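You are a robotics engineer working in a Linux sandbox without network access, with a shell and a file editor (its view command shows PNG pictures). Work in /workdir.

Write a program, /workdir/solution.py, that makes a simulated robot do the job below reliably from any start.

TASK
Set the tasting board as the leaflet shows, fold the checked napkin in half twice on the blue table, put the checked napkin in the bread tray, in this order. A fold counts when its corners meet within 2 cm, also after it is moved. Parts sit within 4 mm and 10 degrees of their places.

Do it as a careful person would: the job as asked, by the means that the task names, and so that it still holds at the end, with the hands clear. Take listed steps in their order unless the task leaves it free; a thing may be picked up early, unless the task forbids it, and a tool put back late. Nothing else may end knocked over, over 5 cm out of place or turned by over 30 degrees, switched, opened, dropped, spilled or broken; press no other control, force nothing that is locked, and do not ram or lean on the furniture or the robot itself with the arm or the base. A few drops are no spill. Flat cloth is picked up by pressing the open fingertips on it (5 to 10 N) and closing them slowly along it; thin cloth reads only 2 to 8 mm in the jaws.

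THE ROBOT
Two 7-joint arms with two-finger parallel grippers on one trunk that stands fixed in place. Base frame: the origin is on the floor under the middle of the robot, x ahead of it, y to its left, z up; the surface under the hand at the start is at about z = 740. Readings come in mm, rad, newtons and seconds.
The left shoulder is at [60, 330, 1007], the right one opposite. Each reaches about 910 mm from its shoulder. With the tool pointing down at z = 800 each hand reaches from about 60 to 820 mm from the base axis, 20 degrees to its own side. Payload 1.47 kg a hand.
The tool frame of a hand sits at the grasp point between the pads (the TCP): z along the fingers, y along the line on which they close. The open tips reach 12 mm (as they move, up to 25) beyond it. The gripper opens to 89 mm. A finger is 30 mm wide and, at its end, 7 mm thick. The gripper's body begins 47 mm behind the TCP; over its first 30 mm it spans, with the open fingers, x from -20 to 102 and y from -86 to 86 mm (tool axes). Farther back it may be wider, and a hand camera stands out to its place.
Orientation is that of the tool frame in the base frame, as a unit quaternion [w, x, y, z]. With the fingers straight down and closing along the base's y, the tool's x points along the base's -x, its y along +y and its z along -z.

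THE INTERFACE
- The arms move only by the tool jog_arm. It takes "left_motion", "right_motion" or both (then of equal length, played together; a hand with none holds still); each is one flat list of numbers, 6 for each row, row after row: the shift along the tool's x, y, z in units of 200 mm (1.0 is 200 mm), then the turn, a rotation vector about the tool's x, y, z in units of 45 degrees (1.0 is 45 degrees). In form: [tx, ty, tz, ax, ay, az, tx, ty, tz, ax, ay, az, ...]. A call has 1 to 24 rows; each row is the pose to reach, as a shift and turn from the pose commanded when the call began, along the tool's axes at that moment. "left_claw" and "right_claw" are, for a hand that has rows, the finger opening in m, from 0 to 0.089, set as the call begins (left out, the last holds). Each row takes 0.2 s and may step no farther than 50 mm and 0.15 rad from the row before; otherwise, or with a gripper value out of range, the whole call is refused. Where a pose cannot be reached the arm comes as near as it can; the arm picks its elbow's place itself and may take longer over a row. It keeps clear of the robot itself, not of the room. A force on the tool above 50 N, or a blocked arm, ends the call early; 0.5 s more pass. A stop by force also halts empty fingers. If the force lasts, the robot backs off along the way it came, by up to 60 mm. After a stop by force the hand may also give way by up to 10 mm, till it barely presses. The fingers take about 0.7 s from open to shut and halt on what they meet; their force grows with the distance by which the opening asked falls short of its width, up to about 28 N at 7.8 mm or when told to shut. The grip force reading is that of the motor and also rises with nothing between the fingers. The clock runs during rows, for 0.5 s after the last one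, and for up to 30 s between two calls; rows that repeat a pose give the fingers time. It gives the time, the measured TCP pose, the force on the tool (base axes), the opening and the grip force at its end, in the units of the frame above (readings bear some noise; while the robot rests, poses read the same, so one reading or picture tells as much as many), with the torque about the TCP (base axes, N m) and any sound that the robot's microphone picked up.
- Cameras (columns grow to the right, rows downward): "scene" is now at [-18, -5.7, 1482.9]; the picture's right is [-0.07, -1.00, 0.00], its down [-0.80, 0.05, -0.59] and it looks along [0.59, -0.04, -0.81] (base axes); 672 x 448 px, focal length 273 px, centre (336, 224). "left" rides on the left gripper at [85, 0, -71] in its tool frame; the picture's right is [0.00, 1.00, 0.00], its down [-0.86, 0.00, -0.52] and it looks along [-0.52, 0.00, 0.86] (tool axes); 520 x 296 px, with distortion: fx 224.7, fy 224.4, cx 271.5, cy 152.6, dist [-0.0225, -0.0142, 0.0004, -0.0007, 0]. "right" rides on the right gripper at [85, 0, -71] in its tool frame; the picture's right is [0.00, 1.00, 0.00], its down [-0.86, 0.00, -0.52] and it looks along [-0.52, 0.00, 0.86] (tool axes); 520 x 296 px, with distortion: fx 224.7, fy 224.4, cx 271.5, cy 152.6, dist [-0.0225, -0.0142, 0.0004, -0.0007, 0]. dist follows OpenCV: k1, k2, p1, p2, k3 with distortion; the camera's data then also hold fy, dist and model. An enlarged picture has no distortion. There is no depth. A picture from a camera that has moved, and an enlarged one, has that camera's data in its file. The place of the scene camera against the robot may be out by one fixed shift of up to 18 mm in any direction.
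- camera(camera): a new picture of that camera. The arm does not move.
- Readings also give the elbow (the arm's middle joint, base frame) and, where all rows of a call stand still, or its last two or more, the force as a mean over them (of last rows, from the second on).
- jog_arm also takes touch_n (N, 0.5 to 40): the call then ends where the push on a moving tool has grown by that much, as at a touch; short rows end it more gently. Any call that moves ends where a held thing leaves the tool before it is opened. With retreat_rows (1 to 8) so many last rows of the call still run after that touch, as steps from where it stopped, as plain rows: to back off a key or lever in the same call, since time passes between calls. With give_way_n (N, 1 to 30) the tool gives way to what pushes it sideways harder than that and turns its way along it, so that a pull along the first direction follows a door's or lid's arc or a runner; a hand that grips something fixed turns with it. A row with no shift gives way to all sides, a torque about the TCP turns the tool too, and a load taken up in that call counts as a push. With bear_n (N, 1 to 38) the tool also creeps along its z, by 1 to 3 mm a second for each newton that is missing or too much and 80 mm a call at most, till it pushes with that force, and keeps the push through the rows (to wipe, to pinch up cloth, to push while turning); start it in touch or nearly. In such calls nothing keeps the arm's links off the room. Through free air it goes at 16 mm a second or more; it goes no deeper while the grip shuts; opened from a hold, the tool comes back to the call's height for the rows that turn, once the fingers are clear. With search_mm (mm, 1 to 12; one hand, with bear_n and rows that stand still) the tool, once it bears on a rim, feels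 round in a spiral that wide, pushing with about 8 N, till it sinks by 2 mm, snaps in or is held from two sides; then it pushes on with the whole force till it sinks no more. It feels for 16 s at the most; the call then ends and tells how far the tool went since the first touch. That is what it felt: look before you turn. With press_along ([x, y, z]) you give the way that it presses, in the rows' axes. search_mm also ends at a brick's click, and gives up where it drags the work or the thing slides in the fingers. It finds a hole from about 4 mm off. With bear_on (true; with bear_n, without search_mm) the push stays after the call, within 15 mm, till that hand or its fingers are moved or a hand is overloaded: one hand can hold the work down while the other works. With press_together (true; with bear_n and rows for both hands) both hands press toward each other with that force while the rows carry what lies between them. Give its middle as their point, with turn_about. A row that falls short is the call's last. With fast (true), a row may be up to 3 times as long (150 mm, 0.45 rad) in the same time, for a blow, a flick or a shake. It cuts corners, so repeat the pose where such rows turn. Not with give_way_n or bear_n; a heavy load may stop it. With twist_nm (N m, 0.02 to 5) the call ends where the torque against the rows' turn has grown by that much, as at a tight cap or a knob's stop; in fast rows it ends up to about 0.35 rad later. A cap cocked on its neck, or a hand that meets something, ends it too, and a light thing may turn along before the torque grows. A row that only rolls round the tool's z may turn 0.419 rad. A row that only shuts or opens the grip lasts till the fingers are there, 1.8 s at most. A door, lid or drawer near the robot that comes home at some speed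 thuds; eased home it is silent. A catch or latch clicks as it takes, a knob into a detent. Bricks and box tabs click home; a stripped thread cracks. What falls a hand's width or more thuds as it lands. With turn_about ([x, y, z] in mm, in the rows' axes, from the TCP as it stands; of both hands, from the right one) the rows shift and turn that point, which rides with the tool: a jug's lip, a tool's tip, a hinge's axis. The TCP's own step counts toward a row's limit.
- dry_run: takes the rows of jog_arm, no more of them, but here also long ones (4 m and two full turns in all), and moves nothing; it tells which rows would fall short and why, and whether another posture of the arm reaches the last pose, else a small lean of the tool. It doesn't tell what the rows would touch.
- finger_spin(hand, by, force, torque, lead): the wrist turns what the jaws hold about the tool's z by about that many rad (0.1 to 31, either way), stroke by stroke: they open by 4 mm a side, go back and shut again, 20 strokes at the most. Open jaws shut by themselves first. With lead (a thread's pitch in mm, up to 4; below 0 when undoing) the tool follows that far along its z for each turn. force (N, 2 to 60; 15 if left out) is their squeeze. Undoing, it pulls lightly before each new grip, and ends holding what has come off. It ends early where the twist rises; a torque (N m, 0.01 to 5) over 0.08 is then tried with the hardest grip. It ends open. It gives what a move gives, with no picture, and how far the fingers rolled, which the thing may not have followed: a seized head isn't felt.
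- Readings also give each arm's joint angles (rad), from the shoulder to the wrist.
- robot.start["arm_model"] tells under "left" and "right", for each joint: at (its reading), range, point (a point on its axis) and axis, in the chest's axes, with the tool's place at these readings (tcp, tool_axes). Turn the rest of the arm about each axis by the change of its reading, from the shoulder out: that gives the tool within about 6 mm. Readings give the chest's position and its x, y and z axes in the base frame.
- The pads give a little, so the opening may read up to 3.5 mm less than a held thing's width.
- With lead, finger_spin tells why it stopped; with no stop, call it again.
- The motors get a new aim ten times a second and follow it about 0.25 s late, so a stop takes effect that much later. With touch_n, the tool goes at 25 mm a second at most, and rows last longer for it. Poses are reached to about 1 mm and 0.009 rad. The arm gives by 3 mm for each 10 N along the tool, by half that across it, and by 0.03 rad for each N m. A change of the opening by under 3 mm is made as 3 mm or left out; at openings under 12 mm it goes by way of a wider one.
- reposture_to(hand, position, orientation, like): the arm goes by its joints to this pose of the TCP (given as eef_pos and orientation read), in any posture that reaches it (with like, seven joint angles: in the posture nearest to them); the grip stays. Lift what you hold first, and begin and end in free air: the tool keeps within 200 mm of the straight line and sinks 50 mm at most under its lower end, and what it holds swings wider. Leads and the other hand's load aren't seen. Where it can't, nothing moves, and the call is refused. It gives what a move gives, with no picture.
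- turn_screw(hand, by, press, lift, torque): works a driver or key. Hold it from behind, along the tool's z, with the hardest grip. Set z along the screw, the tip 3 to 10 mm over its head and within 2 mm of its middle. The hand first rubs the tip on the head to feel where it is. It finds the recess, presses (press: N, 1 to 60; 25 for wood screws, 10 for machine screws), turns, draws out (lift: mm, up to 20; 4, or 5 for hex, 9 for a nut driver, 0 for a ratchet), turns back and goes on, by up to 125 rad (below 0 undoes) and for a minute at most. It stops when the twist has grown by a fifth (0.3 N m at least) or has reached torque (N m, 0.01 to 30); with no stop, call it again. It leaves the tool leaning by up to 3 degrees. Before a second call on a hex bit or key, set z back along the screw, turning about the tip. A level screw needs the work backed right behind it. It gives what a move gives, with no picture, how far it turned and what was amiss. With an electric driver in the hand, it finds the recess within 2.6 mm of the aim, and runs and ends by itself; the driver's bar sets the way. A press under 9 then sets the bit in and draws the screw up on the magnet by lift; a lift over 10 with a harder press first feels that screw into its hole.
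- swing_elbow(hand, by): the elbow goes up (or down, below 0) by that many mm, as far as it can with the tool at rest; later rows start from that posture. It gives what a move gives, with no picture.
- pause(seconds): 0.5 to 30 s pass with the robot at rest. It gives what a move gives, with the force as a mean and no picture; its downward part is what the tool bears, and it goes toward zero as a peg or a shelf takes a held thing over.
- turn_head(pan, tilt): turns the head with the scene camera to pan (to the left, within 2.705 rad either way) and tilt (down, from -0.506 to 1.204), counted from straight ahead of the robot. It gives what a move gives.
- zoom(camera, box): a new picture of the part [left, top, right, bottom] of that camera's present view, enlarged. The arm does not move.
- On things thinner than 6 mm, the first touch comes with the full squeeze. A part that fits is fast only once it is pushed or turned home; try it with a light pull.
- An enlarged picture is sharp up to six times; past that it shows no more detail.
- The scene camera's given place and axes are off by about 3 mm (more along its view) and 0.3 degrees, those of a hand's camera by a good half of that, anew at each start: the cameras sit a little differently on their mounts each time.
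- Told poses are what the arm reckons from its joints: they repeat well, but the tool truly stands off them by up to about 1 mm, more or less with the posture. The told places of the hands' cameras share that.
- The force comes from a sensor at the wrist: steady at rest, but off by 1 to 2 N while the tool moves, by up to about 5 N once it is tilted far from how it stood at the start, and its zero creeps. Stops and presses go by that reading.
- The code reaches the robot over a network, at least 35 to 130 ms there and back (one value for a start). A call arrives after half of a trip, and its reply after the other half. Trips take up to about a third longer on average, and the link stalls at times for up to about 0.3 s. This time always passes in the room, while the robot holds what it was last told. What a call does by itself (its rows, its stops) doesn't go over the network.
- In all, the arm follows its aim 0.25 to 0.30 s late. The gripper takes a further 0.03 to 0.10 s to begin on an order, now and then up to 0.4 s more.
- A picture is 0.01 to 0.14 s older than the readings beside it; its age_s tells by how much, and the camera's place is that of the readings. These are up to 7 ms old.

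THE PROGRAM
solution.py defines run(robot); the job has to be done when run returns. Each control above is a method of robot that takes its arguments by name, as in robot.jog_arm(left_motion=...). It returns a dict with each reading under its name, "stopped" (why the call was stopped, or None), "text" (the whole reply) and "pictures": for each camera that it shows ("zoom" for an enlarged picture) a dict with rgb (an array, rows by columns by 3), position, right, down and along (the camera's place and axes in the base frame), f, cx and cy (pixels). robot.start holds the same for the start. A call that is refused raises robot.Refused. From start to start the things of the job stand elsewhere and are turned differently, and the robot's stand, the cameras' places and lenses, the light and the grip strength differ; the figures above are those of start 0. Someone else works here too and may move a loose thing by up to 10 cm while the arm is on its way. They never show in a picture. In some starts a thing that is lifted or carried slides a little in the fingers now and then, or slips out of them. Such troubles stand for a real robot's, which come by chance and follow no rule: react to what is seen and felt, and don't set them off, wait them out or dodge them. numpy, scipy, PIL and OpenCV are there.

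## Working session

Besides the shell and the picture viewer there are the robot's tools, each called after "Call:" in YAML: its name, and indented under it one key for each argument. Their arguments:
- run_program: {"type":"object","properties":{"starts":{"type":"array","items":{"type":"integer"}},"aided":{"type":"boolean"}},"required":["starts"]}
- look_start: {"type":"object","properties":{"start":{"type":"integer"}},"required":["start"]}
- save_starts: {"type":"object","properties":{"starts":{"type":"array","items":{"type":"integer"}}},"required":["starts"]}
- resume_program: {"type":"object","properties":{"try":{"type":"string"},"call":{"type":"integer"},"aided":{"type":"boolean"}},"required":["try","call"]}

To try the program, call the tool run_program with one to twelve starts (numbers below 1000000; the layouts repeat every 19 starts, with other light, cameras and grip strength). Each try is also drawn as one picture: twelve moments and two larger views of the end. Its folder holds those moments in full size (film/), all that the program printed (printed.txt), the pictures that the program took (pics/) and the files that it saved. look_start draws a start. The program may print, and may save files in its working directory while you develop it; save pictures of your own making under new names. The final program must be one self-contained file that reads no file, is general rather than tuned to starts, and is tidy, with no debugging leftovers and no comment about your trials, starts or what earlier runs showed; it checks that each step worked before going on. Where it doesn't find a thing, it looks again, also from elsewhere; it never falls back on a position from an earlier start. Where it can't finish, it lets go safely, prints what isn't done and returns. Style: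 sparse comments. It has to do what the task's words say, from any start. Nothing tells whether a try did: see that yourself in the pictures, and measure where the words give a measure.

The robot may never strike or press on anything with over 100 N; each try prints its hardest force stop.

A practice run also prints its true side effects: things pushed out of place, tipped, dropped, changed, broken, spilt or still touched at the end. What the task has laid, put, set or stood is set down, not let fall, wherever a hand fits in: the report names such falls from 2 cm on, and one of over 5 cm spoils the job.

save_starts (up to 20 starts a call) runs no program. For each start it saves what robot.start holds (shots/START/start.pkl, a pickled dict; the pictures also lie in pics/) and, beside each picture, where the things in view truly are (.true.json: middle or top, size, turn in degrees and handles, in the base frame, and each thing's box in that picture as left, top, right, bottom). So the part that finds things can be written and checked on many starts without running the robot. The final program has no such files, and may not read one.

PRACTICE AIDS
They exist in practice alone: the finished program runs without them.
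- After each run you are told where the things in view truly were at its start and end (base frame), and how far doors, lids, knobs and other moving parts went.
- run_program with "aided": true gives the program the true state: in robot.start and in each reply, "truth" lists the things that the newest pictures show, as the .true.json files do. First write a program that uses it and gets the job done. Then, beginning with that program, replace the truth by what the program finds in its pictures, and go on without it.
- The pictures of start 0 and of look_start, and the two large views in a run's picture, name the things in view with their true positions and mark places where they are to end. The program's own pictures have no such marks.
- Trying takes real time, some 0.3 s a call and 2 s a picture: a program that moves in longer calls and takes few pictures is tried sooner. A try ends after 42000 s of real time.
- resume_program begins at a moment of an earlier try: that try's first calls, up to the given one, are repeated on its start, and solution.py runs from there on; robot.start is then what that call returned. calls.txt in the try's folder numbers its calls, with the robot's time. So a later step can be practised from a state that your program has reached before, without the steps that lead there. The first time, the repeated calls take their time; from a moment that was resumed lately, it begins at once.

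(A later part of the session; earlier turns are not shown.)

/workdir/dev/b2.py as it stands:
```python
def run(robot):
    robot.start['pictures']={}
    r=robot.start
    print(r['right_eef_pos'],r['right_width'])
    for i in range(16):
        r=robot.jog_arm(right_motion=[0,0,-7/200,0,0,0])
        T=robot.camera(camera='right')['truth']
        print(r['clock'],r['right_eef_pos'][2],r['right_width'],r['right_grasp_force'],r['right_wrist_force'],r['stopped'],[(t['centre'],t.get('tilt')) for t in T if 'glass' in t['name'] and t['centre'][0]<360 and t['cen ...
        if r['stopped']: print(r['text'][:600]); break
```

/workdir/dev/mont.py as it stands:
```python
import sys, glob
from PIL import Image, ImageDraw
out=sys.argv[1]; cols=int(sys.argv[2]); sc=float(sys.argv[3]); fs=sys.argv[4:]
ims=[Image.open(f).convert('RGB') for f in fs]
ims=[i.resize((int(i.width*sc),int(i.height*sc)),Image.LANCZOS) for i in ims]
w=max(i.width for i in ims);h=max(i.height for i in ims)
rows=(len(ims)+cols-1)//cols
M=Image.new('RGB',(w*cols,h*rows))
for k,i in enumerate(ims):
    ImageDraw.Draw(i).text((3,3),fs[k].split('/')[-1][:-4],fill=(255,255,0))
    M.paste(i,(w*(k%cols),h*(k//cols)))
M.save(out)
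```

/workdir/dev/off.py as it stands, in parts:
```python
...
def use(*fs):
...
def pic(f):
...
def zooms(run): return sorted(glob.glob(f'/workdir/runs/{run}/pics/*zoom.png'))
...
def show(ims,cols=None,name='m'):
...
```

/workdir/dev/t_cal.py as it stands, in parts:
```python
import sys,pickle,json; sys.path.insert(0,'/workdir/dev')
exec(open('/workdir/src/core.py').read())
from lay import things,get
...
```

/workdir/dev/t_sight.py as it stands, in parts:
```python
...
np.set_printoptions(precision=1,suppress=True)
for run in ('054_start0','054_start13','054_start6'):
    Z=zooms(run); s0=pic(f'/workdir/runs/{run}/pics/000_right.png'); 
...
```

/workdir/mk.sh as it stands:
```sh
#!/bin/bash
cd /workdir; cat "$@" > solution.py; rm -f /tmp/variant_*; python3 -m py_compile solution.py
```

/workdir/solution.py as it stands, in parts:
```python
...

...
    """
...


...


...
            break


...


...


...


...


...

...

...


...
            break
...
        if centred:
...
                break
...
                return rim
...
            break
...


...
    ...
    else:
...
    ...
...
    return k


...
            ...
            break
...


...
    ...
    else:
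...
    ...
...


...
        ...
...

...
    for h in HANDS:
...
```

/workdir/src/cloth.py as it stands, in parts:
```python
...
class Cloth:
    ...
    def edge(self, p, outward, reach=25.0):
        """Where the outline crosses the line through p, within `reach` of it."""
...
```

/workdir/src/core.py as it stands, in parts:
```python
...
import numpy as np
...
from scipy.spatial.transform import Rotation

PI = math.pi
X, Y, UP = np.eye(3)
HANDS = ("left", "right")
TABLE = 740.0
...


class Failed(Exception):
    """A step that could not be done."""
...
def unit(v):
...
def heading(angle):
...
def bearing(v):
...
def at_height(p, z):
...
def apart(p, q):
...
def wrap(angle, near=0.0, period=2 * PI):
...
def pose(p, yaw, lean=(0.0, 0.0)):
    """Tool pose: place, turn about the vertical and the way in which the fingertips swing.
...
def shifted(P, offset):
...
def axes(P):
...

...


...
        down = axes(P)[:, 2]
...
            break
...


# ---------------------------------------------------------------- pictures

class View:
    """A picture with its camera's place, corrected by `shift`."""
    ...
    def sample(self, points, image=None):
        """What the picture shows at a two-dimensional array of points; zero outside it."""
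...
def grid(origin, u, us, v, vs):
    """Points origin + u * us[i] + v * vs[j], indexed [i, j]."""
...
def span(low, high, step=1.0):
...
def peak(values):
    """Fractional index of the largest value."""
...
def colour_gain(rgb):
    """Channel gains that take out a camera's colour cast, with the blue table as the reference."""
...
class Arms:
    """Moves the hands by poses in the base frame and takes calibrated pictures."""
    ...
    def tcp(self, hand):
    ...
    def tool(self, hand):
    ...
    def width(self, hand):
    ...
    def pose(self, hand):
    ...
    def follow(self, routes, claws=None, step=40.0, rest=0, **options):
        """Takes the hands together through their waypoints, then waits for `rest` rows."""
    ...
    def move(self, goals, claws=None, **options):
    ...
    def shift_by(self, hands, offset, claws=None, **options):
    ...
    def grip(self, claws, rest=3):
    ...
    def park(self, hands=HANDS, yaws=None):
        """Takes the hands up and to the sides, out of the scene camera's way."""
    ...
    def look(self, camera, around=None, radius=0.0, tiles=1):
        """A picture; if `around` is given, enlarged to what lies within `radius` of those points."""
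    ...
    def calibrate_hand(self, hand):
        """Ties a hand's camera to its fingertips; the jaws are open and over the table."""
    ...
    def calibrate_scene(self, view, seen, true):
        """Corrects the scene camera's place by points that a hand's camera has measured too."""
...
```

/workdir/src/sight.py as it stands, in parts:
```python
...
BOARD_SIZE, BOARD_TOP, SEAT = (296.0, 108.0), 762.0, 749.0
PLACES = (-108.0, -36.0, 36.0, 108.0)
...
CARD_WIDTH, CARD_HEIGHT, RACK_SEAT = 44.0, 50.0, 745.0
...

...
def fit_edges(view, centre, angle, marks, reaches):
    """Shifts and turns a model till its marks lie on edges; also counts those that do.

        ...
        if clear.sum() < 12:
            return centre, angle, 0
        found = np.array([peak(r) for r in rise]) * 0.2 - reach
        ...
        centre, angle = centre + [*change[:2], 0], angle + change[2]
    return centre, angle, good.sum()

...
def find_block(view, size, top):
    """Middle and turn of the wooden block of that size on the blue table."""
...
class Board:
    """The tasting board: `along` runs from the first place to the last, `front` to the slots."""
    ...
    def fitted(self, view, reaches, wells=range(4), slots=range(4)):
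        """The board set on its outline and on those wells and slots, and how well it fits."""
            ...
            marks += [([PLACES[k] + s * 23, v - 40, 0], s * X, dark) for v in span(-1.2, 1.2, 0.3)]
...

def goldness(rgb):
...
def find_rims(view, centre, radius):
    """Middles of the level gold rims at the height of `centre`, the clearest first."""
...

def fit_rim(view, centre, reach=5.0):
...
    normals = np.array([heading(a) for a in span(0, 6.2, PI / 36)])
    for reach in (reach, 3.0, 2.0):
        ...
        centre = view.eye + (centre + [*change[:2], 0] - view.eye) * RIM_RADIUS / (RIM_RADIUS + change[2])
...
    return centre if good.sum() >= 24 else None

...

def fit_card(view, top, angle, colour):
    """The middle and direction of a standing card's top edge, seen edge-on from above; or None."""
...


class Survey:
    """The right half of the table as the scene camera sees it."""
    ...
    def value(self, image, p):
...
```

View /workdir/pics/m.png

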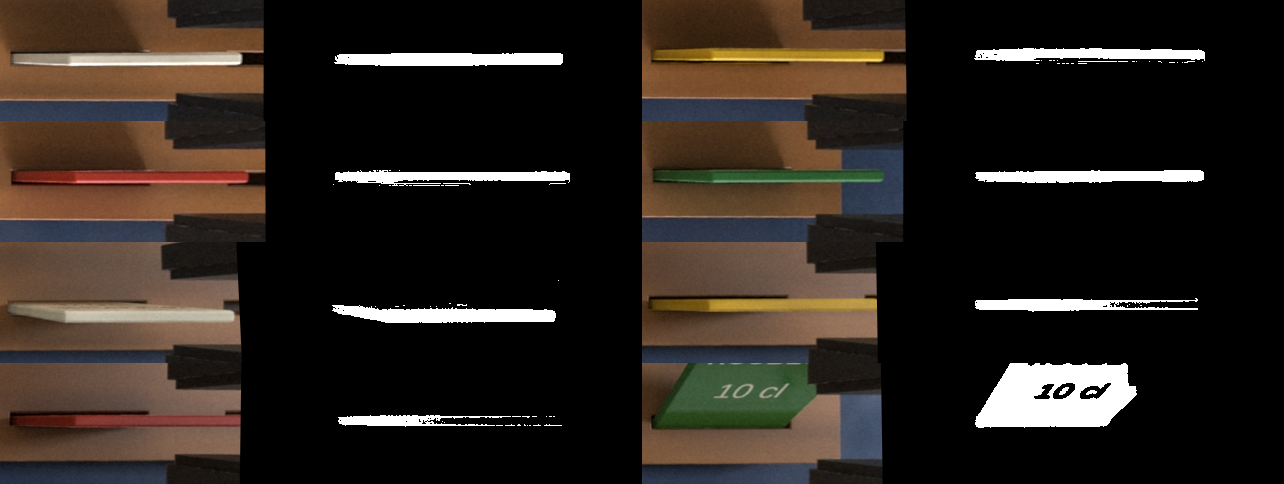

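```bash
cd /workdir && python3 - <<'E'
s=open('src/sight.py').read()
s=s.replace('RIM_RADIUS, RIM_HEIGHT = 25.6, 87.0','RIM_RADIUS, RIM_HEIGHT = 24.8, 86.3')
s=s.replace('CARDS = ("white", "yellow", "red", "green")','CARDS = {"white": (0, 0.3, 0.7), "yellow": (0.3, 1, -0.8), "red": (1, -1, 0), "green": (-1, 1, 0)}')
s=s.replace('also gives the share that do','also counts those that do').replace('return centre, angle, 0.0','return centre, angle, 0').replace('good.sum() / len(marks)','good.sum()')
s=s.replace('''centre, angle, share = fit_edges(view, self.centre, self.angle, marks, reaches)
        return Board(centre, angle), share''','''centre, angle, count = fit_edges(view, self.centre, self.angle, marks, reaches)
        return Board(centre, angle), count''')
old=s[s.index('def fit_card('):s.index('class Survey')]
new='''def fit_card(view, top, angle, colour):
    """The middle and direction of a standing card's top edge, seen edge-on from above; or None."""
    away = wrap(angle, bearing(top - view.eye), PI)
    fall = -np.array(CARDS[colour])
    sides = [([u, s * 1.5, 0], s * Y, fall) for s in (-1, 1) for u in span(-16, 14, 2)]
    end = [([CARD_WIDTH / 2, v, 0], X, fall) for v in span(-0.8, 0.8, 0.2)]
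    top, away, _ = fit_edges(view, top, away, sides, (9,))
    top, away, count = fit_edges(view, top, away, sides + end, (9, 3, 2))
    return (top, wrap(away, angle, PI)) if count >= 24 else None


'''
s=s.replace(old,new)
s=s.replace('''def fit_rim(view, centre, reach=5.0):
    """The middle of the rim near `centre`, its height taken from its size; None if there is none."""
    normals''','''def fit_rim(view, centre, reach=5.0):
    """The middle of the rim near `centre`, or None. Its size tells if it is at another height."""
    height = centre[2]
    normals''')
s=s.replace('''    return centre if good.sum() >= 24 else None''','''    if abs(centre[2] - height) < 3:
        centre = view.eye + (centre - view.eye) * (height - view.eye[2]) / (centre[2] - view.eye[2])
    return centre if good.sum() >= 24 else None''')
open('src/sight.py','w').write(s)

c=open('src/core.py').read()
c=c.replace('''from scipy import ndimage
''','''from scipy import ndimage, sparse
from scipy.sparse.csgraph import dijkstra
''')
c=c.replace('''TABLE = 740.0
''','''TABLE = 740.0
SHOULDERS = {"left": np.array([60.0, 330.0, 1007.0]), "right": np.array([60.0, -330.0, 1007.0])}
''')
c=c.replace('''# ---------------------------------------------------------------- pictures
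''','''def wrist_yaw(yaw, p):
    """The equal yaw that lies within the range of the right wrist at p."""
    return wrap(yaw, PI + bearing(p[:3] - SHOULDERS["right"]))


def within_reach(hand, p, yaw, below=0.0):
    """The pose with the point `below` the TCP at p, leaning outward as far as the reach demands."""
    out = at_height(p - SHOULDERS[hand], 0)
    for lean in span(0, 0.4, 0.005):
        P = pose(p, yaw, lean * unit(out)[:2])
        down = axes(P)[:, 2]
        wrist = p - (below + 247) * down - 76 * (unit(out) * math.cos(lean) + UP * math.sin(lean))
        if np.linalg.norm(wrist - SHOULDERS[hand]) < 632:
            break
    return shifted(P, -below * down)


# ---------------------------------------------------------------- pictures
''')
open('src/core.py','w').write(c)
E
cat > src/board.py <<'E'


# ---------------------------------------------------------------- setting the board

R = "right"
CLEAR = 915.0


def low_route(survey, start, goal, obstacles):
    """Points for the foot of a carried thing: just above the board's height, and over bare table if it can be.

    An obstacle is a middle, the distance to keep from it and the height of its top.
    """
    cells = survey.points[::5, ::5]
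    height = np.full(cells.shape[:2], BOARD_TOP)
    for centre, radius, top in obstacles:
        radius = min(radius, apart(centre, start) - 8, apart(centre, goal) - 8)
        near = np.linalg.norm((cells - centre)[..., :2], axis=2) < radius
        height[near] = np.maximum(height[near], top)
    cost = 1 + np.clip(35 - survey.bare[::5, ::5], 0, 20) / 8 + (height - BOARD_TOP) / 8 + survey.leaflet[::5, ::5]
    index = np.arange(cost.size).reshape(cost.shape)
    links = [(index[1:-1, 1:-1].ravel(), np.roll(index, (i, j), (0, 1))[1:-1, 1:-1].ravel(), math.hypot(i, j))
             for i, j in itertools.product((-1, 0, 1), repeat=2) if i or j]
    a, b, w = (np.concatenate(v) for v in zip(*[(a, b, d * cost.ravel()[b]) for a, b, d in links]))
    cells = cells.reshape(-1, 3)
    first, last = (np.argmin(np.linalg.norm((cells - p)[:, :2], axis=1)) for p in (start, goal))
    before = dijkstra(sparse.csr_matrix((w, (a, b)), (cost.size,) * 2), indices=first, return_predecessors=True)[1]
    chain = [last]
    while before[chain[0]] >= 0:
        chain.insert(0, before[chain[0]])
    route = np.vstack([start, start, cells[chain[1:-1]], goal, goal])
    route[1:-1] = ndimage.uniform_filter1d(route, 3, axis=0)[1:-1]
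    route[:, 2] = ndimage.maximum_filter1d(height.ravel()[[first, first, *chain[1:-1], last, last]], 5) + 10
    return route


def carry_along(arms, route, yaw, below, turn_at=0):
    """Takes the point `below` the TCP along the route, turning to `yaw` at one of its points."""
    before = arms.pose(R)[3]
    poses = [within_reach(R, p, before, below) for p in route[:turn_at + 1]]
    arms.follow({R: poses + [within_reach(R, p, yaw, below) for p in route[turn_at:]]}, step=15)


def settle(arms, goal):
    """Goes to a pose, and again till the readings agree with it."""
    for _ in range(3):
        arms.move({R: goal}, rest=1)
        if np.linalg.norm(arms.tcp(R) - goal[:3]) < 0.3:
            break


def rise(arms):
    arms.move({R: within_reach(R, at_height(arms.tcp(R), max(CLEAR, arms.tcp(R)[2])), arms.pose(R)[3])})


def travel(arms, p, yaw, opening):
    rise(arms)
    arms.move({R: within_reach(R, at_height(p, CLEAR), yaw)}, {R: opening})


def camera_room(survey, p, yaw):
    """How far the hand's camera keeps from the leaflet, and the wrist from its stop; negative if they do not."""
    housing = [p - 105 * heading(yaw) + s * heading(yaw + PI / 2) for s in (-35, 35)]
    turn = abs(wrist_yaw(yaw, p) - PI - bearing(p - SHOULDERS[R]))
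    return min(15 - survey.value(survey.leaflet, housing).max(), 30 * (2.9 - turn))


def board_yaw(survey, p):
    """The yaw at which the jaws close across the board at p."""
    yaws = [wrist_yaw(survey.board.angle + a, p) for a in (0, PI)]
    return max(yaws, key=lambda yaw: camera_room(survey, p, yaw) + math.cos(yaw) - 0.7 * math.sin(yaw))


def look_at_board(arms, board, wells, slots):
    view = arms.look(R)
    board, count = board.fitted(view, (8, 3, 2), wells, slots)
    if count < 30:
        board, count = Board(*find_board_again(view, board)).fitted(view, (12, 5, 2), wells, slots)
    if count < 30:
        raise Failed("the board is not where it was")
    return board


def find_board_again(view, board):
    centre, angle = find_block(view, BOARD_SIZE, BOARD_TOP)
    return centre, wrap(angle, board.angle, PI)


def seat(arms, goal, depth, search):
    """Lowers what is held from `goal` into its place, `depth` deep. Tells whether it went in."""
    down = axes(goal)[:, 2]
    arms.move({R: shifted(goal, (depth + 8) * down)}, touch_n=2.5, step=4)
    arms.move({R: arms.pose(R)}, rest=3, bear_n=3)
    if goal[2] - arms.tcp(R)[2] < depth - 7:
        arms.move({R: arms.pose(R)}, rest=3, bear_n=6, search_mm=search)
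    return goal[2] - arms.tcp(R)[2] > depth - 7


def glass_yaw(survey, glass, wanted):
    """The yaw nearest to `wanted` at which the open fingers and the camera have room at this glass."""
    others = [(g, 28) for g in survey.glasses if apart(g, glass) > 30]
    others += [(top + u * heading(angle), 4) for top, angle in survey.cards.values() for u in (-20, 0, 20)]

    def room(yaw):
        gaps = [math.hypot(max(abs((p - glass) @ heading(yaw)) - 15, 0),
                           max(abs((p - glass) @ heading(yaw + PI / 2)) - 50, 0)) - r for p, r in others]
        return min(gaps + [camera_room(survey, glass, yaw), 8])

    return max((wrist_yaw(wanted + a, glass) for a in span(-PI, PI, PI / 18)),
               key=lambda yaw: room(yaw) - 0.5 * abs(yaw - wanted))


def pick_glass(arms, rim, yaw):
    """Grips the glass from above. Returns its rim's middle."""
    travel(arms, rim, yaw, 72)
    arms.move({R: within_reach(R, at_height(rim, 872), yaw)}, rest=1)
    for _ in range(3):
        view = arms.look(R, rim, 50)
        rims = find_rims(view, rim, 18)
        rim = fit_rim(view, rims[0]) if rims else None
        if rim is None:
            break
        centred = apart(rim, arms.tcp(R)) < 5
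        arms.move({R: pose(at_height(rim, 872), yaw)}, rest=1)
        if centred:
            if arms.move({R: pose(rim - 13 * UP, yaw)}, touch_n=4):
                break
            arms.grip({R: 42})
            if 47 < arms.width(R) < 57:
                return rim
            arms.grip({R: 72})
            break
    raise Failed("the glass is not where it was")


def place_glass(arms, survey, filled):
    """Stands one more glass in a well. Returns the number of that well."""
    board = survey.board
    empty = [k for k in range(4) if k not in filled]
    loose = [g for g in survey.glasses if all(apart(g, board.wells[k]) > 35 for k in filled)]
    if not loose:
        raise Failed("no loose glass is in sight")
    glass, k = min(itertools.product(loose, empty), key=lambda pair: apart(pair[0], board.wells[pair[1]]))
    yaw = board_yaw(survey, board.wells[k])
    rim = pick_glass(arms, glass, glass_yaw(survey, glass, yaw))
    in_hand = (rim - arms.tcp(R)) @ arms.tool(R)
    below = in_hand[2] + RIM_HEIGHT
    others = [g for g in loose if g is not glass] + [board.wells[j] for j in filled]
    obstacles = [(g, 80, SEAT + 90) for g in others]
    obstacles += [(top + u * heading(angle), 36, top[2]) for top, angle in survey.cards.values() for u in (-20, 0, 20)]
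    route = low_route(survey, rim, board.wells[k], obstacles)
    room = [min([apart(p, g) for g in others] + [80]) for p in route]
    carry_along(arms, route, yaw, below, int(np.argmax(room)))
    for _ in range(3):
        board = look_at_board(arms, board, empty, range(4))
        expected = arms.tcp(R) + arms.tool(R) @ in_hand
        rim = fit_rim(arms.look(R, expected, 36), expected, 9)
        foot = (expected if rim is None else rim) - RIM_HEIGHT * UP
        goal = pose(arms.tcp(R) + board.wells[k] + 5 * UP - foot, wrap(board.angle, yaw, PI))
        settle(arms, goal)
        if seat(arms, goal, BOARD_TOP + 5 - SEAT, 7):
            break
        arms.move({R: shifted(goal, 5 * UP)}, rest=1)
    else:
        raise Failed("the glass does not go into its well")
    arms.grip({R: 66})
    arms.move({R: shifted(goal, 55 * UP)}, rest=1)
    expected = at_height(board.wells[k], SEAT + RIM_HEIGHT)
    rim = fit_rim(arms.look(R, expected, 40), expected, 7)
    if rim is None or np.linalg.norm(rim - expected) > 7:
        raise Failed("the glass does not stand in its well")
    return k


def pick_card(arms, top, angle, colour, yaw):
    """Grips a standing card by its faces. Returns the middle of its top edge."""
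    travel(arms, top, yaw, 22)
    for _ in range(4):
        arms.move({R: within_reach(R, top + 50 * UP, yaw)}, rest=1)
        found = fit_card(arms.look(R, top, 40), top, angle, colour)
        if not found:
            break
        centred = apart(found[0], top) < 1.5 and abs(found[1] - angle) < 0.03
        top, angle = found
        yaw = wrap(angle, yaw, PI)
        if centred:
            settle(arms, within_reach(R, top + 36 * UP, yaw))
            if arms.move({R: within_reach(R, top + 8 * UP, yaw)}, touch_n=4):
                break
            arms.grip({R: 0})
            if 1.2 < arms.width(R) < 5:
                return top
            arms.grip({R: 22})
            break
    raise Failed(f"the {colour} card is not where it was")


def place_card(arms, survey, k):
    """Stands the k-th card in the k-th slot, with the face that was to the front still to the front."""
    board, colour = survey.board, list(CARDS)[k]
    if colour not in survey.cards:
        raise Failed(f"the {colour} card is not in sight")
    top, angle = survey.cards[colour]
    angle = wrap(angle, board.angle if apart(top, board.slots[k]) < 30 else -PI / 2, PI)
    yaw = board_yaw(survey, board.slots[k])
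    top = pick_card(arms, top, angle, colour, wrist_yaw(yaw + angle - board.angle, top))
    in_hand = (top - CARD_HEIGHT * UP - arms.tcp(R)) @ arms.tool(R)
    obstacles = [(well, 56, SEAT + 90) for well in board.wells]
    obstacles += [(p + u * heading(a), 32, SEAT + CARD_HEIGHT) for u in (-20, 0, 20) for p, a in
                  [(s, board.angle) for s in board.slots[:k]] + [survey.cards[c] for c in list(CARDS)[k + 1:] if c in survey.cards]]
    route = low_route(survey, top, board.slots[k] + 7 * board.front, obstacles)
    arms.shift_by([R], 18 * UP, step=6)
    room = [min([apart(p, o[0]) for o in obstacles] + [50]) for p in route]
    carry_along(arms, route, yaw, in_hand[2], int(np.argmax(room)))
    for _ in range(3):
        arms.move({R: within_reach(R, board.slots[k] + 7 * board.front + 10 * UP, yaw, in_hand[2])}, rest=1)
        board = look_at_board(arms, board, [], range(k, 4))
        yaw = wrap(board.angle, yaw, PI)
        goal = within_reach(R, board.slots[k] + 3 * UP + in_hand[0] * heading(yaw), yaw, in_hand[2])
        settle(arms, goal)
        if seat(arms, goal, BOARD_TOP + 3 - SEAT, 4):
            break
        arms.move({R: shifted(goal, 7 * UP)})
    else:
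        raise Failed(f"the {colour} card does not go into its slot")
    arms.grip({R: 13})
    arms.move({R: shifted(goal, 28 * UP)}, rest=1)
    expected = at_height(board.slots[k], SEAT + CARD_HEIGHT)
    found = fit_card(arms.look(R, expected, 35), expected, board.angle, colour)
    if not found or apart(found[0], expected) > 6:
        raise Failed(f"the {colour} card does not stand in its slot")


def attempt(arms, step, tries=4):
    """Runs a step, and again after a failure."""
    for left in reversed(range(tries)):
        try:
            return step()
        except (Failed, arms.robot.Refused) as problem:
            print(f"{problem}; {'trying again' if left else 'giving up'}")
            make_safe(arms)
            if not left:
                raise Failed(str(problem))


def make_safe(arms):
    """Sets down whatever the hands hold, and raises them."""
    for h in HANDS:
        if arms.last[h + "_grasp_force"] > 8 and arms.width(h) > 1:
            arms.move({h: shifted(arms.pose(h), (TABLE - arms.tcp(h)[2]) * UP)}, touch_n=3)
            arms.grip({h: arms.width(h) + 14})
        arms.move({h: within_reach(h, at_height(arms.tcp(h), max(CLEAR, arms.tcp(h)[2])), arms.pose(h)[3])})


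def set_board(arms):
    def survey():
        nonlocal board
        seen = Survey(arms, board)
        board = seen.board
        return seen

    def calibrate():
        seen = survey()
        near = board.centre - 70 * X
        travel(arms, near, wrist_yaw(1.5 * PI, near), 89)
        arms.shift_by([R], [0, 0, 0], rest=3)
        close, count = board.fitted(arms.look(R), (25, 12, 5, 2))
        if count < 60:
            raise Failed("the board is not where it was")
        arms.calibrate_scene(seen.view, board.wells + board.slots, close.wells + close.slots)

    board, filled = None, []
    attempt(arms, calibrate)
    for _ in range(4):
        filled.append(attempt(arms, lambda: place_glass(arms, survey(), filled)))
    for k in range(4):
        attempt(arms, lambda: place_card(arms, survey(), k))
E
cat > dev/m_board.py <<'E'


def _truth(arms, word, cam='scene'):
    return [t for t in arms.robot.camera(camera=cam).get('truth', []) if word in t['name']]
_seat = seat
def seat(arms, goal, depth, search):
    t0 = arms.last['clock']; e = arms.tcp(R) - goal[:3]; r = _seat(arms, goal, depth, search)
    print(' seat', e[:2].round(1), round(goal[2] - arms.tcp(R)[2] - depth, 1), round(arms.last['clock'] - t0), end=';'); return r
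def run(robot):
    arms = Arms(robot)
    try:
        arms.calibrate_hand(R); arms.park(['left'])
        set_board(arms); arms.park([R]); print('DONE', arms.shift['scene'].round())
    except (Failed, robot.Refused) as e: print('FAILED', e)
E
./mk.sh src/core.py src/cloth.py src/sight.py src/board.py dev/m_board.py
sed -i 's/CARDS\[k\]/list(CARDS)[k]/g' dev/t_sight.py dev/t_sight2.py; python3 dev/t_sight.py | grep card
```

```text
  card [ 366.8 -405.9  795. ] -90.5 placed (array([ 585.9, -317.9,  799. ]), -75.7)
  card [ 369.2 -277.1  795. ] -88.5 placed (array([ 604.4, -387.3,  799. ]), -76.5)
  card [ 369.1 -472.6  795. ] -90.2 placed (array([ 621.6, -459.5,  799. ]), -74.4)
  card [ 369.  -340.1  795. ] -89.8 placed (array([ 638.3, -527.1,  799. ]), -75.7)
  card [ 418.8 -305.3  795. ] -90.2 placed (array([ 761.5, -463.1,  799. ]), 90.2)Traceback (most recent call last):
  File "/workdir/dev/t_sight.py", line 22, in <module>
    print('  card',f[0],round(math.degrees(f[1]),1),'placed',f2 and (f2[0],round(math.degrees(f2[1]),1)))
                   ~^^^
TypeError: 'NoneType' object is not subscriptable
```

```bash
cd /workdir && cat > dev/t3.py <<'E'
import sys; sys.path.insert(0,'/workdir/dev')
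from off import *
use('core','cloth','sight')
np.set_printoptions(precision=2,suppress=True,linewidth=200)
for run,xs in (('054_start0',(366.9,369.3,369.2,369.1)),('054_start13',(418.8,)*4)):
    Z=zooms(run)
    for k in range(4):
        v=view(Z[20+4*k],'right'); h=unit(v.axes[2]*[1,1,0]); t=at_height(v.eye+85*h,795); t[0]=xs[k]
        P=np.array([[t,t+15*h,t+25*h,t+3.5*X,t-3.5*X]]); print(run[-2:],k,v.sample(P)[0].astype(int).tolist())
        v=view(Z[23+4*k],'right'); h=unit(v.axes[2]*[1,1,0]); t=at_height(v.eye+85*h,799); n=np.cross(UP,h)
        rgb=v.sample(grid(t,n,span(-5,5,1),h,span(0,14,1))).mean(1); print('      placed',rgb[np.argmax(np.log(rgb)@list(CARDS.values())[k])].astype(int),rgb[0].astype(int),rgb[-1].astype(int))
E
python3 dev/t3.py
```

```text
t0 0 [[175, 167, 155], [185, 178, 165], [88, 55, 37], [150, 121, 83], [158, 129, 92]]
      placed [188 174 163] [110  74  47] [87 57 34]
t0 1 [[175, 140, 43], [188, 151, 48], [33, 57, 26], [146, 114, 73], [167, 137, 92]]
      placed [136 106  25] [102  68  40] [79 52 31]
t0 2 [[149, 55, 46], [154, 56, 47], [56, 71, 99], [167, 139, 98], [162, 125, 85]]
      placed [122  40  30] [105  70  44] [101  68  45]
t0 3 [[50, 91, 52], [53, 96, 56], [31, 22, 11], [143, 118, 79], [151, 127, 89]]
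      placed [37 74 39] [65 52 45] [71 55 46]
13 0 [[169, 163, 146], [179, 173, 154], [116, 35, 26], [128, 102, 67], [152, 124, 82]]
      placed [148 144 131] [106  81  66] [99 77 65]
13 1 [[151, 121, 27], [159, 127, 27], [33, 67, 32], [103, 80, 48], [133, 109, 70]]
      placed [140 114  53] [116  88  70] [97 78 68]
13 2 [[129, 41, 30], [130, 40, 29], [44, 57, 79], [119, 94, 63], [136, 105, 68]]
      placed [98 43 37] [98 76 63] [99 79 67]
13 3 [[44, 88, 46], [43, 89, 44], [58, 47, 29], [119, 94, 61], [143, 118, 77]]
      placed [77 70 72] [83 74 73] [89 80 78]
```

```bash
cd /workdir && python3 - <<'E'
s=open('src/sight.py').read()
old=s[s.index('    away = wrap(angle, bearing(top - view.eye), PI)'):s.index('class Survey')]
new='''    def level(along, across):
        points = grid(top, heading(away), along, heading(away + PI / 2), across)
        return np.log(view.sample(points) + 6) @ CARDS[colour]

    away, fall = wrap(angle, bearing(top - view.eye), PI), -np.array(CARDS[colour])
    sides = [([u, s * 1.5, 0], s * Y, fall) for s in (-1, 1) for u in span(-16, 14, 2)]
    end = [([CARD_WIDTH / 2, v, 0], X, fall) for v in span(-0.8, 0.8, 0.2)]
    across = ndimage.gaussian_filter1d(level(span(-12, 8), span(-15, 15, 0.5)).mean(0), 2)
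    top = top + (peak(across) / 2 - 15) * heading(away + PI / 2)
    top, away, _ = fit_edges(view, top, away, sides, (3,))
    along = level(span(0, 45, 0.5), span(-0.5, 0.5, 0.5)).mean(1)
    top = top + (np.argmax(along < np.median(along[:16]) - 0.25) / 2 - CARD_WIDTH / 2) * heading(away)
    top, away, count = fit_edges(view, top, away, sides + end, (2.5, 1.5))
    return (top, wrap(away, angle, PI)) if count >= 24 else None


'''
s=s.replace(old,new); open('src/sight.py','w').write(s)
E
python3 dev/t_sight.py | grep card; ./mk.sh src/core.py src/cloth.py src/sight.py src/board.py dev/m_board.py
```

```text
  card [ 366.7 -405.9  795. ] -90.0 placed (array([ 585.9, -317.9,  799. ]), -75.7)
  card [ 369.1 -274.1  795. ] -89.3 placed (array([ 604.4, -387.2,  799. ]), -76.6)
  card [ 369.1 -472.6  795. ] -90.2 placed (array([ 621.6, -459.5,  799. ]), -74.3)
  card [ 369.  -340.1  795. ] -89.8 placed (array([ 638.3, -527.1,  799. ]), -75.6)
  card [ 418.8 -305.3  795. ] -90.2 placed (array([ 761.5, -467.6,  799. ]), 90.2)
  card [ 418.9 -173.1  795. ] -89.9 placed (array([ 761.1, -396.4,  799. ]), 90.2)
  card [ 418.8 -371.8  795. ] -89.9 placed (array([ 761.4, -324.1,  799. ]), 89.7)
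  card [ 418.8 -239.5  795. ] -90.1 placed None
```

Call:
run_program:
  starts: [6,13,17,1]

```text
start 6: the program ran to its end; ended at 170 s after 127 calls; force stops 0; side effects: none; picture: runs/056_start6/film.png
truly, at the start (base frame, mm): beer tasting board middle [534.0, -564.0, 751.0], turned -7.0 degrees; tasting glass middle [562.0, -429.0, 784.0], turned 4.0 degrees; wheat beer card middle [320.0, -458.0, 770.0], turned -90.0 degrees; tasting glass middle [243.0, -266.0, 784.0], turned -96.0 degrees; pale beer card middle [320.0, -326.0, 770.0], turned -90.0 degrees; tasting glass middle [271.0, -533.0, 784.0], turned 89.0 degrees; amber beer card middle [320.0, -524.0, 770.0], turned -90.0 degrees; tasting glass middle [387.0, -284.0, 784.0], turned -137.0 degrees; hoppy beer card middle [320.0, -392.0, 770.0], turned -90.0 degrees; checked napkin middle [438.0, -51.0, 740.0], its own corners [[256.0, 139.0, 741.0], [251.0, -223.0, 741.0], [611.0, -235.0, 741.0], [616.0, 128.0, 741.0]], 100% lying open; blue table top [595.0, -80.0, 740.0], turned -90.0 degrees; bread tray top [493.0, 343.0, 745.0], turned -83.0 degrees; bread tray middle [493.0, 343.0, 755.0], turned -83.0 degrees
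truly, at the end (base frame, mm): beer tasting board middle [534.0, -564.0, 751.0], turned -7.0 degrees; tasting glass middle [571.0, -554.0, 795.0], turned 7.0 degrees; wheat beer card middle [320.0, -458.0, 770.0], turned -90.0 degrees; tasting glass middle [243.0, -266.0, 784.0], turned -96.0 degrees; pale beer card middle [320.0, -326.0, 770.0], turned -90.0 degrees; tasting glass middle [430.0, -534.0, 793.0], turned 89.0 degrees; amber beer card middle [320.0, -524.0, 770.0], turned -90.0 degrees; tasting glass middle [501.0, -544.0, 793.0], turned -137.0 degrees; hoppy beer card middle [320.0, -392.0, 770.0], turned -90.0 degrees; checked napkin middle [438.0, -51.0, 740.0], its own corners [[256.0, 139.0, 741.0], [251.0, -223.0, 741.0], [611.0, -235.0, 741.0], [616.0, 128.0, 741.0]], 100% lying open; blue table top [595.0, -80.0, 740.0], turned -90.0 degrees; bread tray top [493.0, 343.0, 745.0], turned -83.0 degrees; leaflet middle [834.0, -398.0, 873.0], turned -91.0 degrees; bread tray middle [493.0, 343.0, 755.0], turned -83.0 degrees; domed lid middle [570.0, 785.0, 748.0], turned -90.0 degrees
 seat [-0.1  0.3] -3.5 3;the glass does not stand in its well; trying again
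 seat [0. 0.] 0.2 4; seat [-0.  -0.2] 0.4 4;the glass is not where it was; trying again
the glass is not where it was; trying again
the glass is not where it was; trying again
the glass is not where it was; giving up
FAILED the glass is not where it was

start 13: the program ran to its end; ended at 121 s after 93 calls; force stops 0; side effects: none; picture: runs/056_start13/film.png
truly, at the start (base frame, mm): beer tasting board middle [720.0, -357.0, 751.0], turned 90.0 degrees; tasting glass middle [601.0, -241.0, 784.0], turned 94.0 degrees; wheat beer card middle [420.0, -308.0, 770.0], turned -90.0 degrees; tasting glass middle [556.0, -419.0, 784.0], turned 150.0 degrees; pale beer card middle [420.0, -175.0, 770.0], turned -90.0 degrees; tasting glass middle [369.0, -139.0, 784.0], turned 109.0 degrees; amber beer card middle [420.0, -374.0, 770.0], turned -90.0 degrees; tasting glass middle [541.0, -335.0, 784.0], turned 166.0 degrees; hoppy beer card middle [420.0, -242.0, 770.0], turned -90.0 degrees; checked napkin middle [585.0, 50.0, 740.0], its own corners [[402.0, 240.0, 741.0], [399.0, -123.0, 741.0], [759.0, -133.0, 741.0], [762.0, 230.0, 741.0]], 100% lying open; blue table top [695.0, 70.0, 740.0], turned -90.0 degrees; bread tray top [612.0, 435.0, 745.0], turned -103.0 degrees
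truly, at the end (base frame, mm): beer tasting board middle [720.0, -357.0, 751.0], turned 90.0 degrees; tasting glass middle [601.0, -241.0, 784.0], turned 94.0 degrees; wheat beer card middle [420.0, -308.0, 770.0], turned -90.0 degrees; tasting glass middle [704.0, -392.0, 793.0], turned 151.0 degrees; pale beer card middle [420.0, -175.0, 770.0], turned -90.0 degrees; tasting glass middle [369.0, -139.0, 784.0], turned 109.0 degrees; amber beer card middle [420.0, -374.0, 770.0], turned -90.0 degrees; tasting glass middle [705.0, -321.0, 795.0], turned 167.0 degrees; hoppy beer card middle [420.0, -242.0, 770.0], turned -90.0 degrees; checked napkin middle [585.0, 50.0, 740.0], its own corners [[402.0, 240.0, 741.0], [399.0, -123.0, 741.0], [759.0, -133.0, 741.0], [762.0, 230.0, 741.0]], 100% lying open; blue table top [695.0, 70.0, 740.0], turned -90.0 degrees; bread tray top [612.0, 435.0, 745.0], turned -103.0 degrees; leaflet middle [901.0, -295.0, 873.0], turned -87.0 degrees; bread tray middle [612.0, 435.0, 755.0], turned -103.0 degrees
 seat [ 0.4 -0.1] 0.0 3; seat [ 0.2 -0.3] -4.0 3;the glass does not stand in its well; trying again
the glass is not where it was; trying again
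the glass is not where it was; trying again
the glass is not where it was; giving up
FAILED the glass is not where it was

start 17: the program ran to its end; ended at 157 s after 122 calls; force stops 0; side effects: none; picture: runs/056_start17/film.png
truly, at the start (base frame, mm): beer tasting board middle [696.0, -337.0, 751.0], turned 71.0 degrees; tasting glass middle [493.0, -179.0, 784.0], turned -18.0 degrees; wheat beer card middle [420.0, -358.0, 770.0], turned -90.0 degrees; tasting glass middle [534.0, -323.0, 784.0], turned -154.0 degrees; pale beer card middle [420.0, -225.0, 770.0], turned -90.0 degrees; tasting glass middle [474.0, -523.0, 784.0], turned 129.0 degrees; amber beer card middle [420.0, -424.0, 770.0], turned -90.0 degrees; tasting glass middle [352.0, -210.0, 784.0], turned -144.0 degrees; hoppy beer card middle [420.0, -292.0, 770.0], turned -90.0 degrees; checked napkin middle [563.0, 62.0, 740.0], its own corners [[379.0, 250.0, 741.0], [378.0, -112.0, 741.0], [738.0, -120.0, 741.0], [739.0, 243.0, 741.0]], 100% lying open; blue table top [695.0, 20.0, 740.0], turned -90.0 degrees; bread tray top [591.0, 406.0, 745.0], turned -87.0 degrees
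truly, at the end (base frame, mm): beer tasting board middle [761.0, -340.0, 751.0], turned 83.0 degrees; tasting glass middle [757.0, -230.0, 793.0], turned -5.0 degrees; wheat beer card middle [420.0, -358.0, 770.0], turned -90.0 degrees; tasting glass middle [741.0, -373.0, 793.0], turned -142.0 degrees; pale beer card middle [420.0, -225.0, 770.0], turned -90.0 degrees; tasting glass middle [733.0, -445.0, 793.0], turned 143.0 degrees; amber beer card middle [420.0, -424.0, 770.0], turned -90.0 degrees; tasting glass middle [687.0, -313.0, 784.0], turned -153.0 degrees; hoppy beer card middle [420.0, -292.0, 770.0], turned -90.0 degrees; checked napkin middle [563.0, 62.0, 740.0], its own corners [[379.0, 250.0, 741.0], [378.0, -112.0, 741.0], [738.0, -120.0, 741.0], [739.0, 243.0, 741.0]], 100% lying open; blue table top [695.0, 20.0, 740.0], turned -90.0 degrees; bread tray top [591.0, 406.0, 745.0], turned -87.0 degrees; bread tray middle [591.0, 406.0, 755.0], turned -87.0 degrees
 seat [0.1 0.6] -3.1 3; seat [-0.1 -0.3] 0.1 3; seat [0.4 0.2] 0.3 3;no loose glass is in sight; trying again
the board or the tray is not in sight; trying again
the board or the tray is not in sight; trying again
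the board or the tray is not in sight; giving up
FAILED the board or the tray is not in sight

start 1: the program ran to its end; ended at 247 s after 177 calls; force stops 0; side effects: none; picture: runs/056_start1/film.png
truly, at the start (base frame, mm): beer tasting board middle [581.0, -243.0, 751.0], turned -89.0 degrees; tasting glass middle [434.0, -136.0, 784.0], turned -58.0 degrees; wheat beer card middle [270.0, -308.0, 770.0], turned -90.0 degrees; tasting glass middle [343.0, -161.0, 784.0], turned 49.0 degrees; pale beer card middle [270.0, -176.0, 770.0], turned -90.0 degrees; tasting glass middle [436.0, -263.0, 784.0], turned 97.0 degrees; amber beer card middle [270.0, -374.0, 770.0], turned -90.0 degrees; tasting glass middle [471.0, -399.0, 784.0], turned -46.0 degrees; hoppy beer card middle [270.0, -242.0, 770.0], turned -90.0 degrees; checked napkin middle [396.0, 107.0, 740.0], its own corners [[216.0, 299.0, 741.0], [207.0, -63.0, 741.0], [567.0, -79.0, 741.0], [576.0, 284.0, 741.0]], 100% lying open; blue table top [545.0, 70.0, 740.0], turned -90.0 degrees; bread tray top [434.0, 472.0, 745.0], turned -92.0 degrees; leaflet middle [784.0, -199.0, 873.0], turned -92.0 degrees; bread tray middle [434.0, 472.0, 755.0], turned -92.0 degrees
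truly, at the end (base frame, mm): beer tasting board middle [580.0, -237.0, 751.0], turned -88.0 degrees; tasting glass middle [595.0, -199.0, 793.0], turned -74.0 degrees; wheat beer card middle [270.0, -308.0, 770.0], turned -90.0 degrees; tasting glass middle [593.0, -127.0, 793.0], turned 48.0 degrees; pale beer card middle [270.0, -176.0, 770.0], turned -90.0 degrees; tasting glass middle [599.0, -272.0, 793.0], turned 98.0 degrees; amber beer card middle [270.0, -374.0, 770.0], turned -90.0 degrees; tasting glass middle [600.0, -344.0, 793.0], turned -46.0 degrees; hoppy beer card middle [270.0, -242.0, 770.0], turned -90.0 degrees; checked napkin middle [396.0, 107.0, 740.0], its own corners [[216.0, 299.0, 741.0], [207.0, -63.0, 741.0], [567.0, -79.0, 741.0], [576.0, 284.0, 741.0]], 100% lying open; blue table top [545.0, 70.0, 740.0], turned -90.0 degrees; bread tray top [434.0, 472.0, 745.0], turned -92.0 degrees; bread tray middle [434.0, 472.0, 755.0], turned -92.0 degrees
 seat [-0.5  0.6] -0.1 4; seat [-0.4  0.3] -0.3 4; seat [-0.3 -0.5] -0.2 4; seat [-0.1  0. ] -3.8 3;the glass does not stand in its well; trying again
 seat [0.6 0.1] 3.3 17;the white card is not where it was; trying again
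the white card is not where it was; trying again
the white card is not where it was; trying again
the white card is not where it was; giving up
FAILED the white card is not where it was
```

```bash
cd /workdir && cat runs/056_start17/printed.txt; ls runs/056_start17/pics | grep png | tr '\n' ' ' | sed 's/.png//g'; python3 dev/mont.py pics/m.png 4 0.5 runs/056_start17/film/*.png
```

```text
 seat [0.1 0.6] -3.1 3; seat [-0.1 -0.3] 0.1 3; seat [0.4 0.2] 0.3 3;no loose glass is in sight; trying again
the board or the tray is not in sight; trying again
the board or the tray is not in sight; trying again
the board or the tray is not in sight; giving up
FAILED the board or the tray is not in sight
000_left 000_right 000_scene 001_zoom 006_zoom 007_zoom 008_zoom 009_zoom 014_right 017_zoom 018_zoom 019_zoom 020_zoom 025_zoom 032_right 033_zoom 042_zoom 045_zoom 046_zoom 047_zoom 048_zoom 053_zoom 061_right 062_zoom 072_zoom 075_zoom 076_zoom 077_zoom 078_zoom 083_zoom 089_right 090_zoom 100_zoom 102_zoom 103_zoom 104_zoom 105_zoom 110_zoom 111_zoom 112_zoom 113_zoom 118_zoom 126_right 133_zoom 134_zoom 135_zoom 136_zoom 140_zoom 141_zoom 142_zoom 143_zoom 
```

View /workdir/pics/m.png

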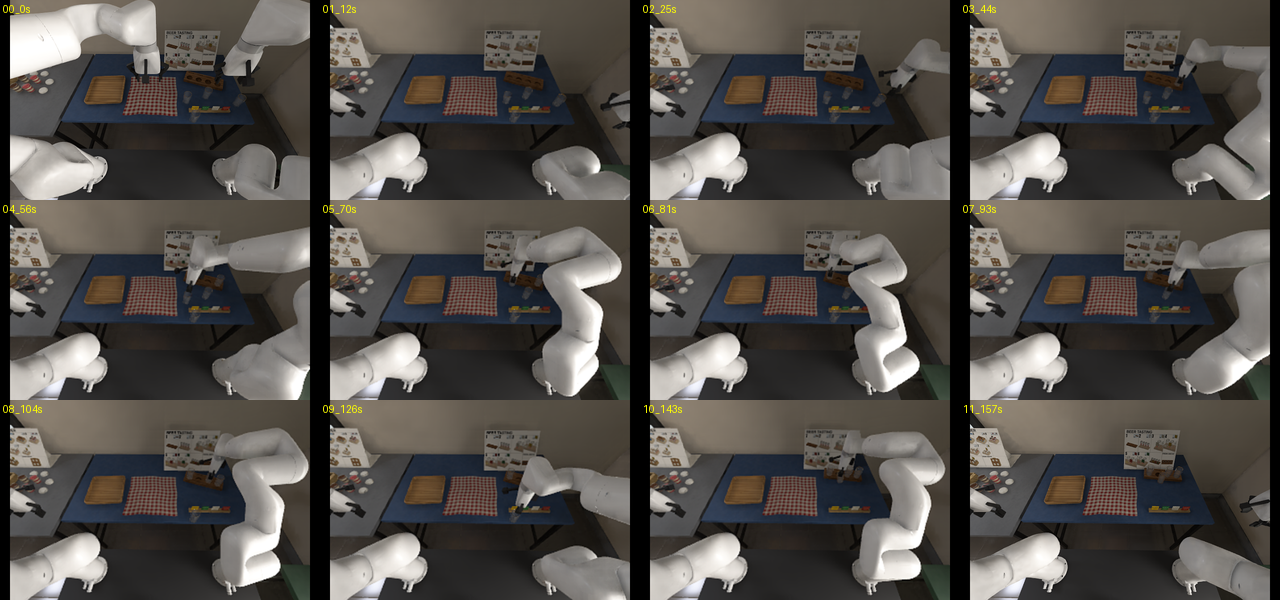

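```bash
cd /workdir && P=runs/056_start17/pics; sed -n 95,112p runs/056_start17/calls.txt | tr '\n' ';'; python3 dev/mont.py pics/m.png 3 0.7 $P/089_right.png $P/118_zoom.png $P/126_right.png runs/056_start6/pics/$(ls runs/056_start6/pics | grep zoom.png | tail -1) runs/056_start13/pics/$(ls runs/056_start13/pics | grep zoom.png | tail -1) runs/056_start1/pics/$(ls runs/056_start1/pics | grep zoom.png | tail -1) $(ls runs/056_start13/pics/*right.png | sed -n 3,4p) $(ls runs/056_start6/pics/*right.png | sed -n 3p)
```

```text
95 122.4 s jog_arm;96 126.0 s jog_arm;97 128.0 s jog_arm;98 128.1 s zoom;99 129.1 s jog_arm;100 132.0 s jog_arm;101 133.8 s jog_arm;102 139.2 s jog_arm;103 143.2 s jog_arm;104 143.3 s camera;105 144.5 s jog_arm;106 145.6 s jog_arm;107 147.2 s jog_arm;108 148.3 s jog_arm;109 151.9 s jog_arm;110 151.9 s zoom;111 152.0 s zoom;112 152.0 s zoom;
```

View /workdir/pics/m.png

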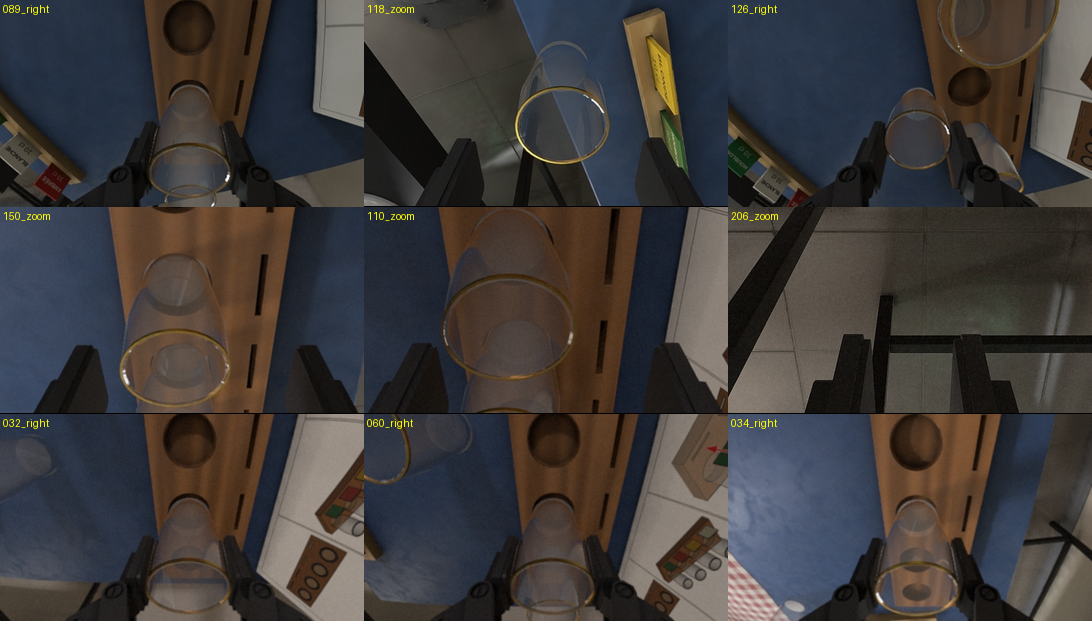

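```bash
cd /workdir
cat >> dev/off.py <<'E'
def mosaics(run):
    Z=[f for f in zooms(run) if pic(f)['position'][2]>1400]; out=[]; i=0
    while i+3<len(Z):
        P=[pic(f) for f in Z[i:i+4]]
        if len({p['f'] for p in P})==1 and abs(P[0]['cx']-P[1]['cx']-672)<3:
            v=View(dict(P[0],rgb=np.vstack([np.hstack([P[0]['rgb'],P[1]['rgb']]),np.hstack([P[2]['rgb'],P[3]['rgb']])]))); v.rgb*=colour_gain(pic(f'/workdir/runs/{run}/pics/000_scene.png')['rgb']); v.name=Z[i][-12:-9]; out.append(v); i+=4
        else: i+=1
    return out
class Fake:
    def __init__(s,v): s.v=v
    def park(s,*a,**k): pass
    def look(s,*a,**k): return s.v
E
cat > dev/t4.py <<'E'
import sys; sys.path.insert(0,'/workdir/dev')
from off import *
use('core','cloth','sight')
ims=[]
for run,k in (('056_start17',4),('056_start17',-1),('056_start1',-1),('056_start6',-1)):
    v=mosaics(run)[k]; c=np.array([500,-360,826.3]); steps=span(-380,380)
    P=grid(c,-X,steps,-Y,steps); rgb=v.sample(P); gold=cv2.GaussianBlur(goldness(rgb),(0,0),0.6); score=np.zeros_like(gold)
    for a in span(0, 6.2, PI / 20):
        inner, on, outer = (np.roll(gold, -np.round((RIM_RADIUS + d) * heading(a)[:2]).astype(int), (0, 1)) for d in (-3.5, 0, 3.5))
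        score += np.clip(on - np.maximum(inner, outer), -0.05, 0.1) / 4
    f=(score==ndimage.maximum_filter(score,61)); o=np.argsort(-score[f])[:7]; print(run,v.name,v.focus[0],[(P[f][i][:2].astype(int).tolist(),round(float(score[f][i]),2)) for i in o])
    ims+=[cv2.resize(rgb*1.6,None,fx=.6,fy=.6,interpolation=cv2.INTER_AREA)]
    if run[-1]=='7' and k==4: big=[rgb[100:600,150:600]*1.6,(gold[100:600,150:600]+.5)*160]
show(ims+big,3)
E
python3 dev/t4.py
```

```text
056_start17 102 1299.0 [([671, -438], 1.0), ([695, -368], 1.0), ([743, -228], 1.0), ([364, -207], 0.62), ([364, -255], 0.17), ([841, -283], 0.15), ([631, -261], 0.14)]
056_start17 140 1299.0 [([761, -451], 1.0), ([769, -377], 1.0), ([785, -230], 0.99), ([703, -311], 0.67), ([768, -275], 0.21), ([412, -204], 0.19), ([615, -319], 0.17)]
056_start1 198 1183.6 [([604, -118], 0.96), ([610, -342], 0.95), ([609, -267], 0.95), ([606, -192], 0.94), ([219, -149], 0.15), ([260, -216], 0.14), ([218, -210], 0.13)]
056_start6 142 1232.0 [([505, -559], 0.96), ([432, -549], 0.89), ([237, -271], 0.86), ([574, -572], 0.45), ([463, -587], 0.16), ([730, -579], 0.14), ([743, -448], 0.13)]
```

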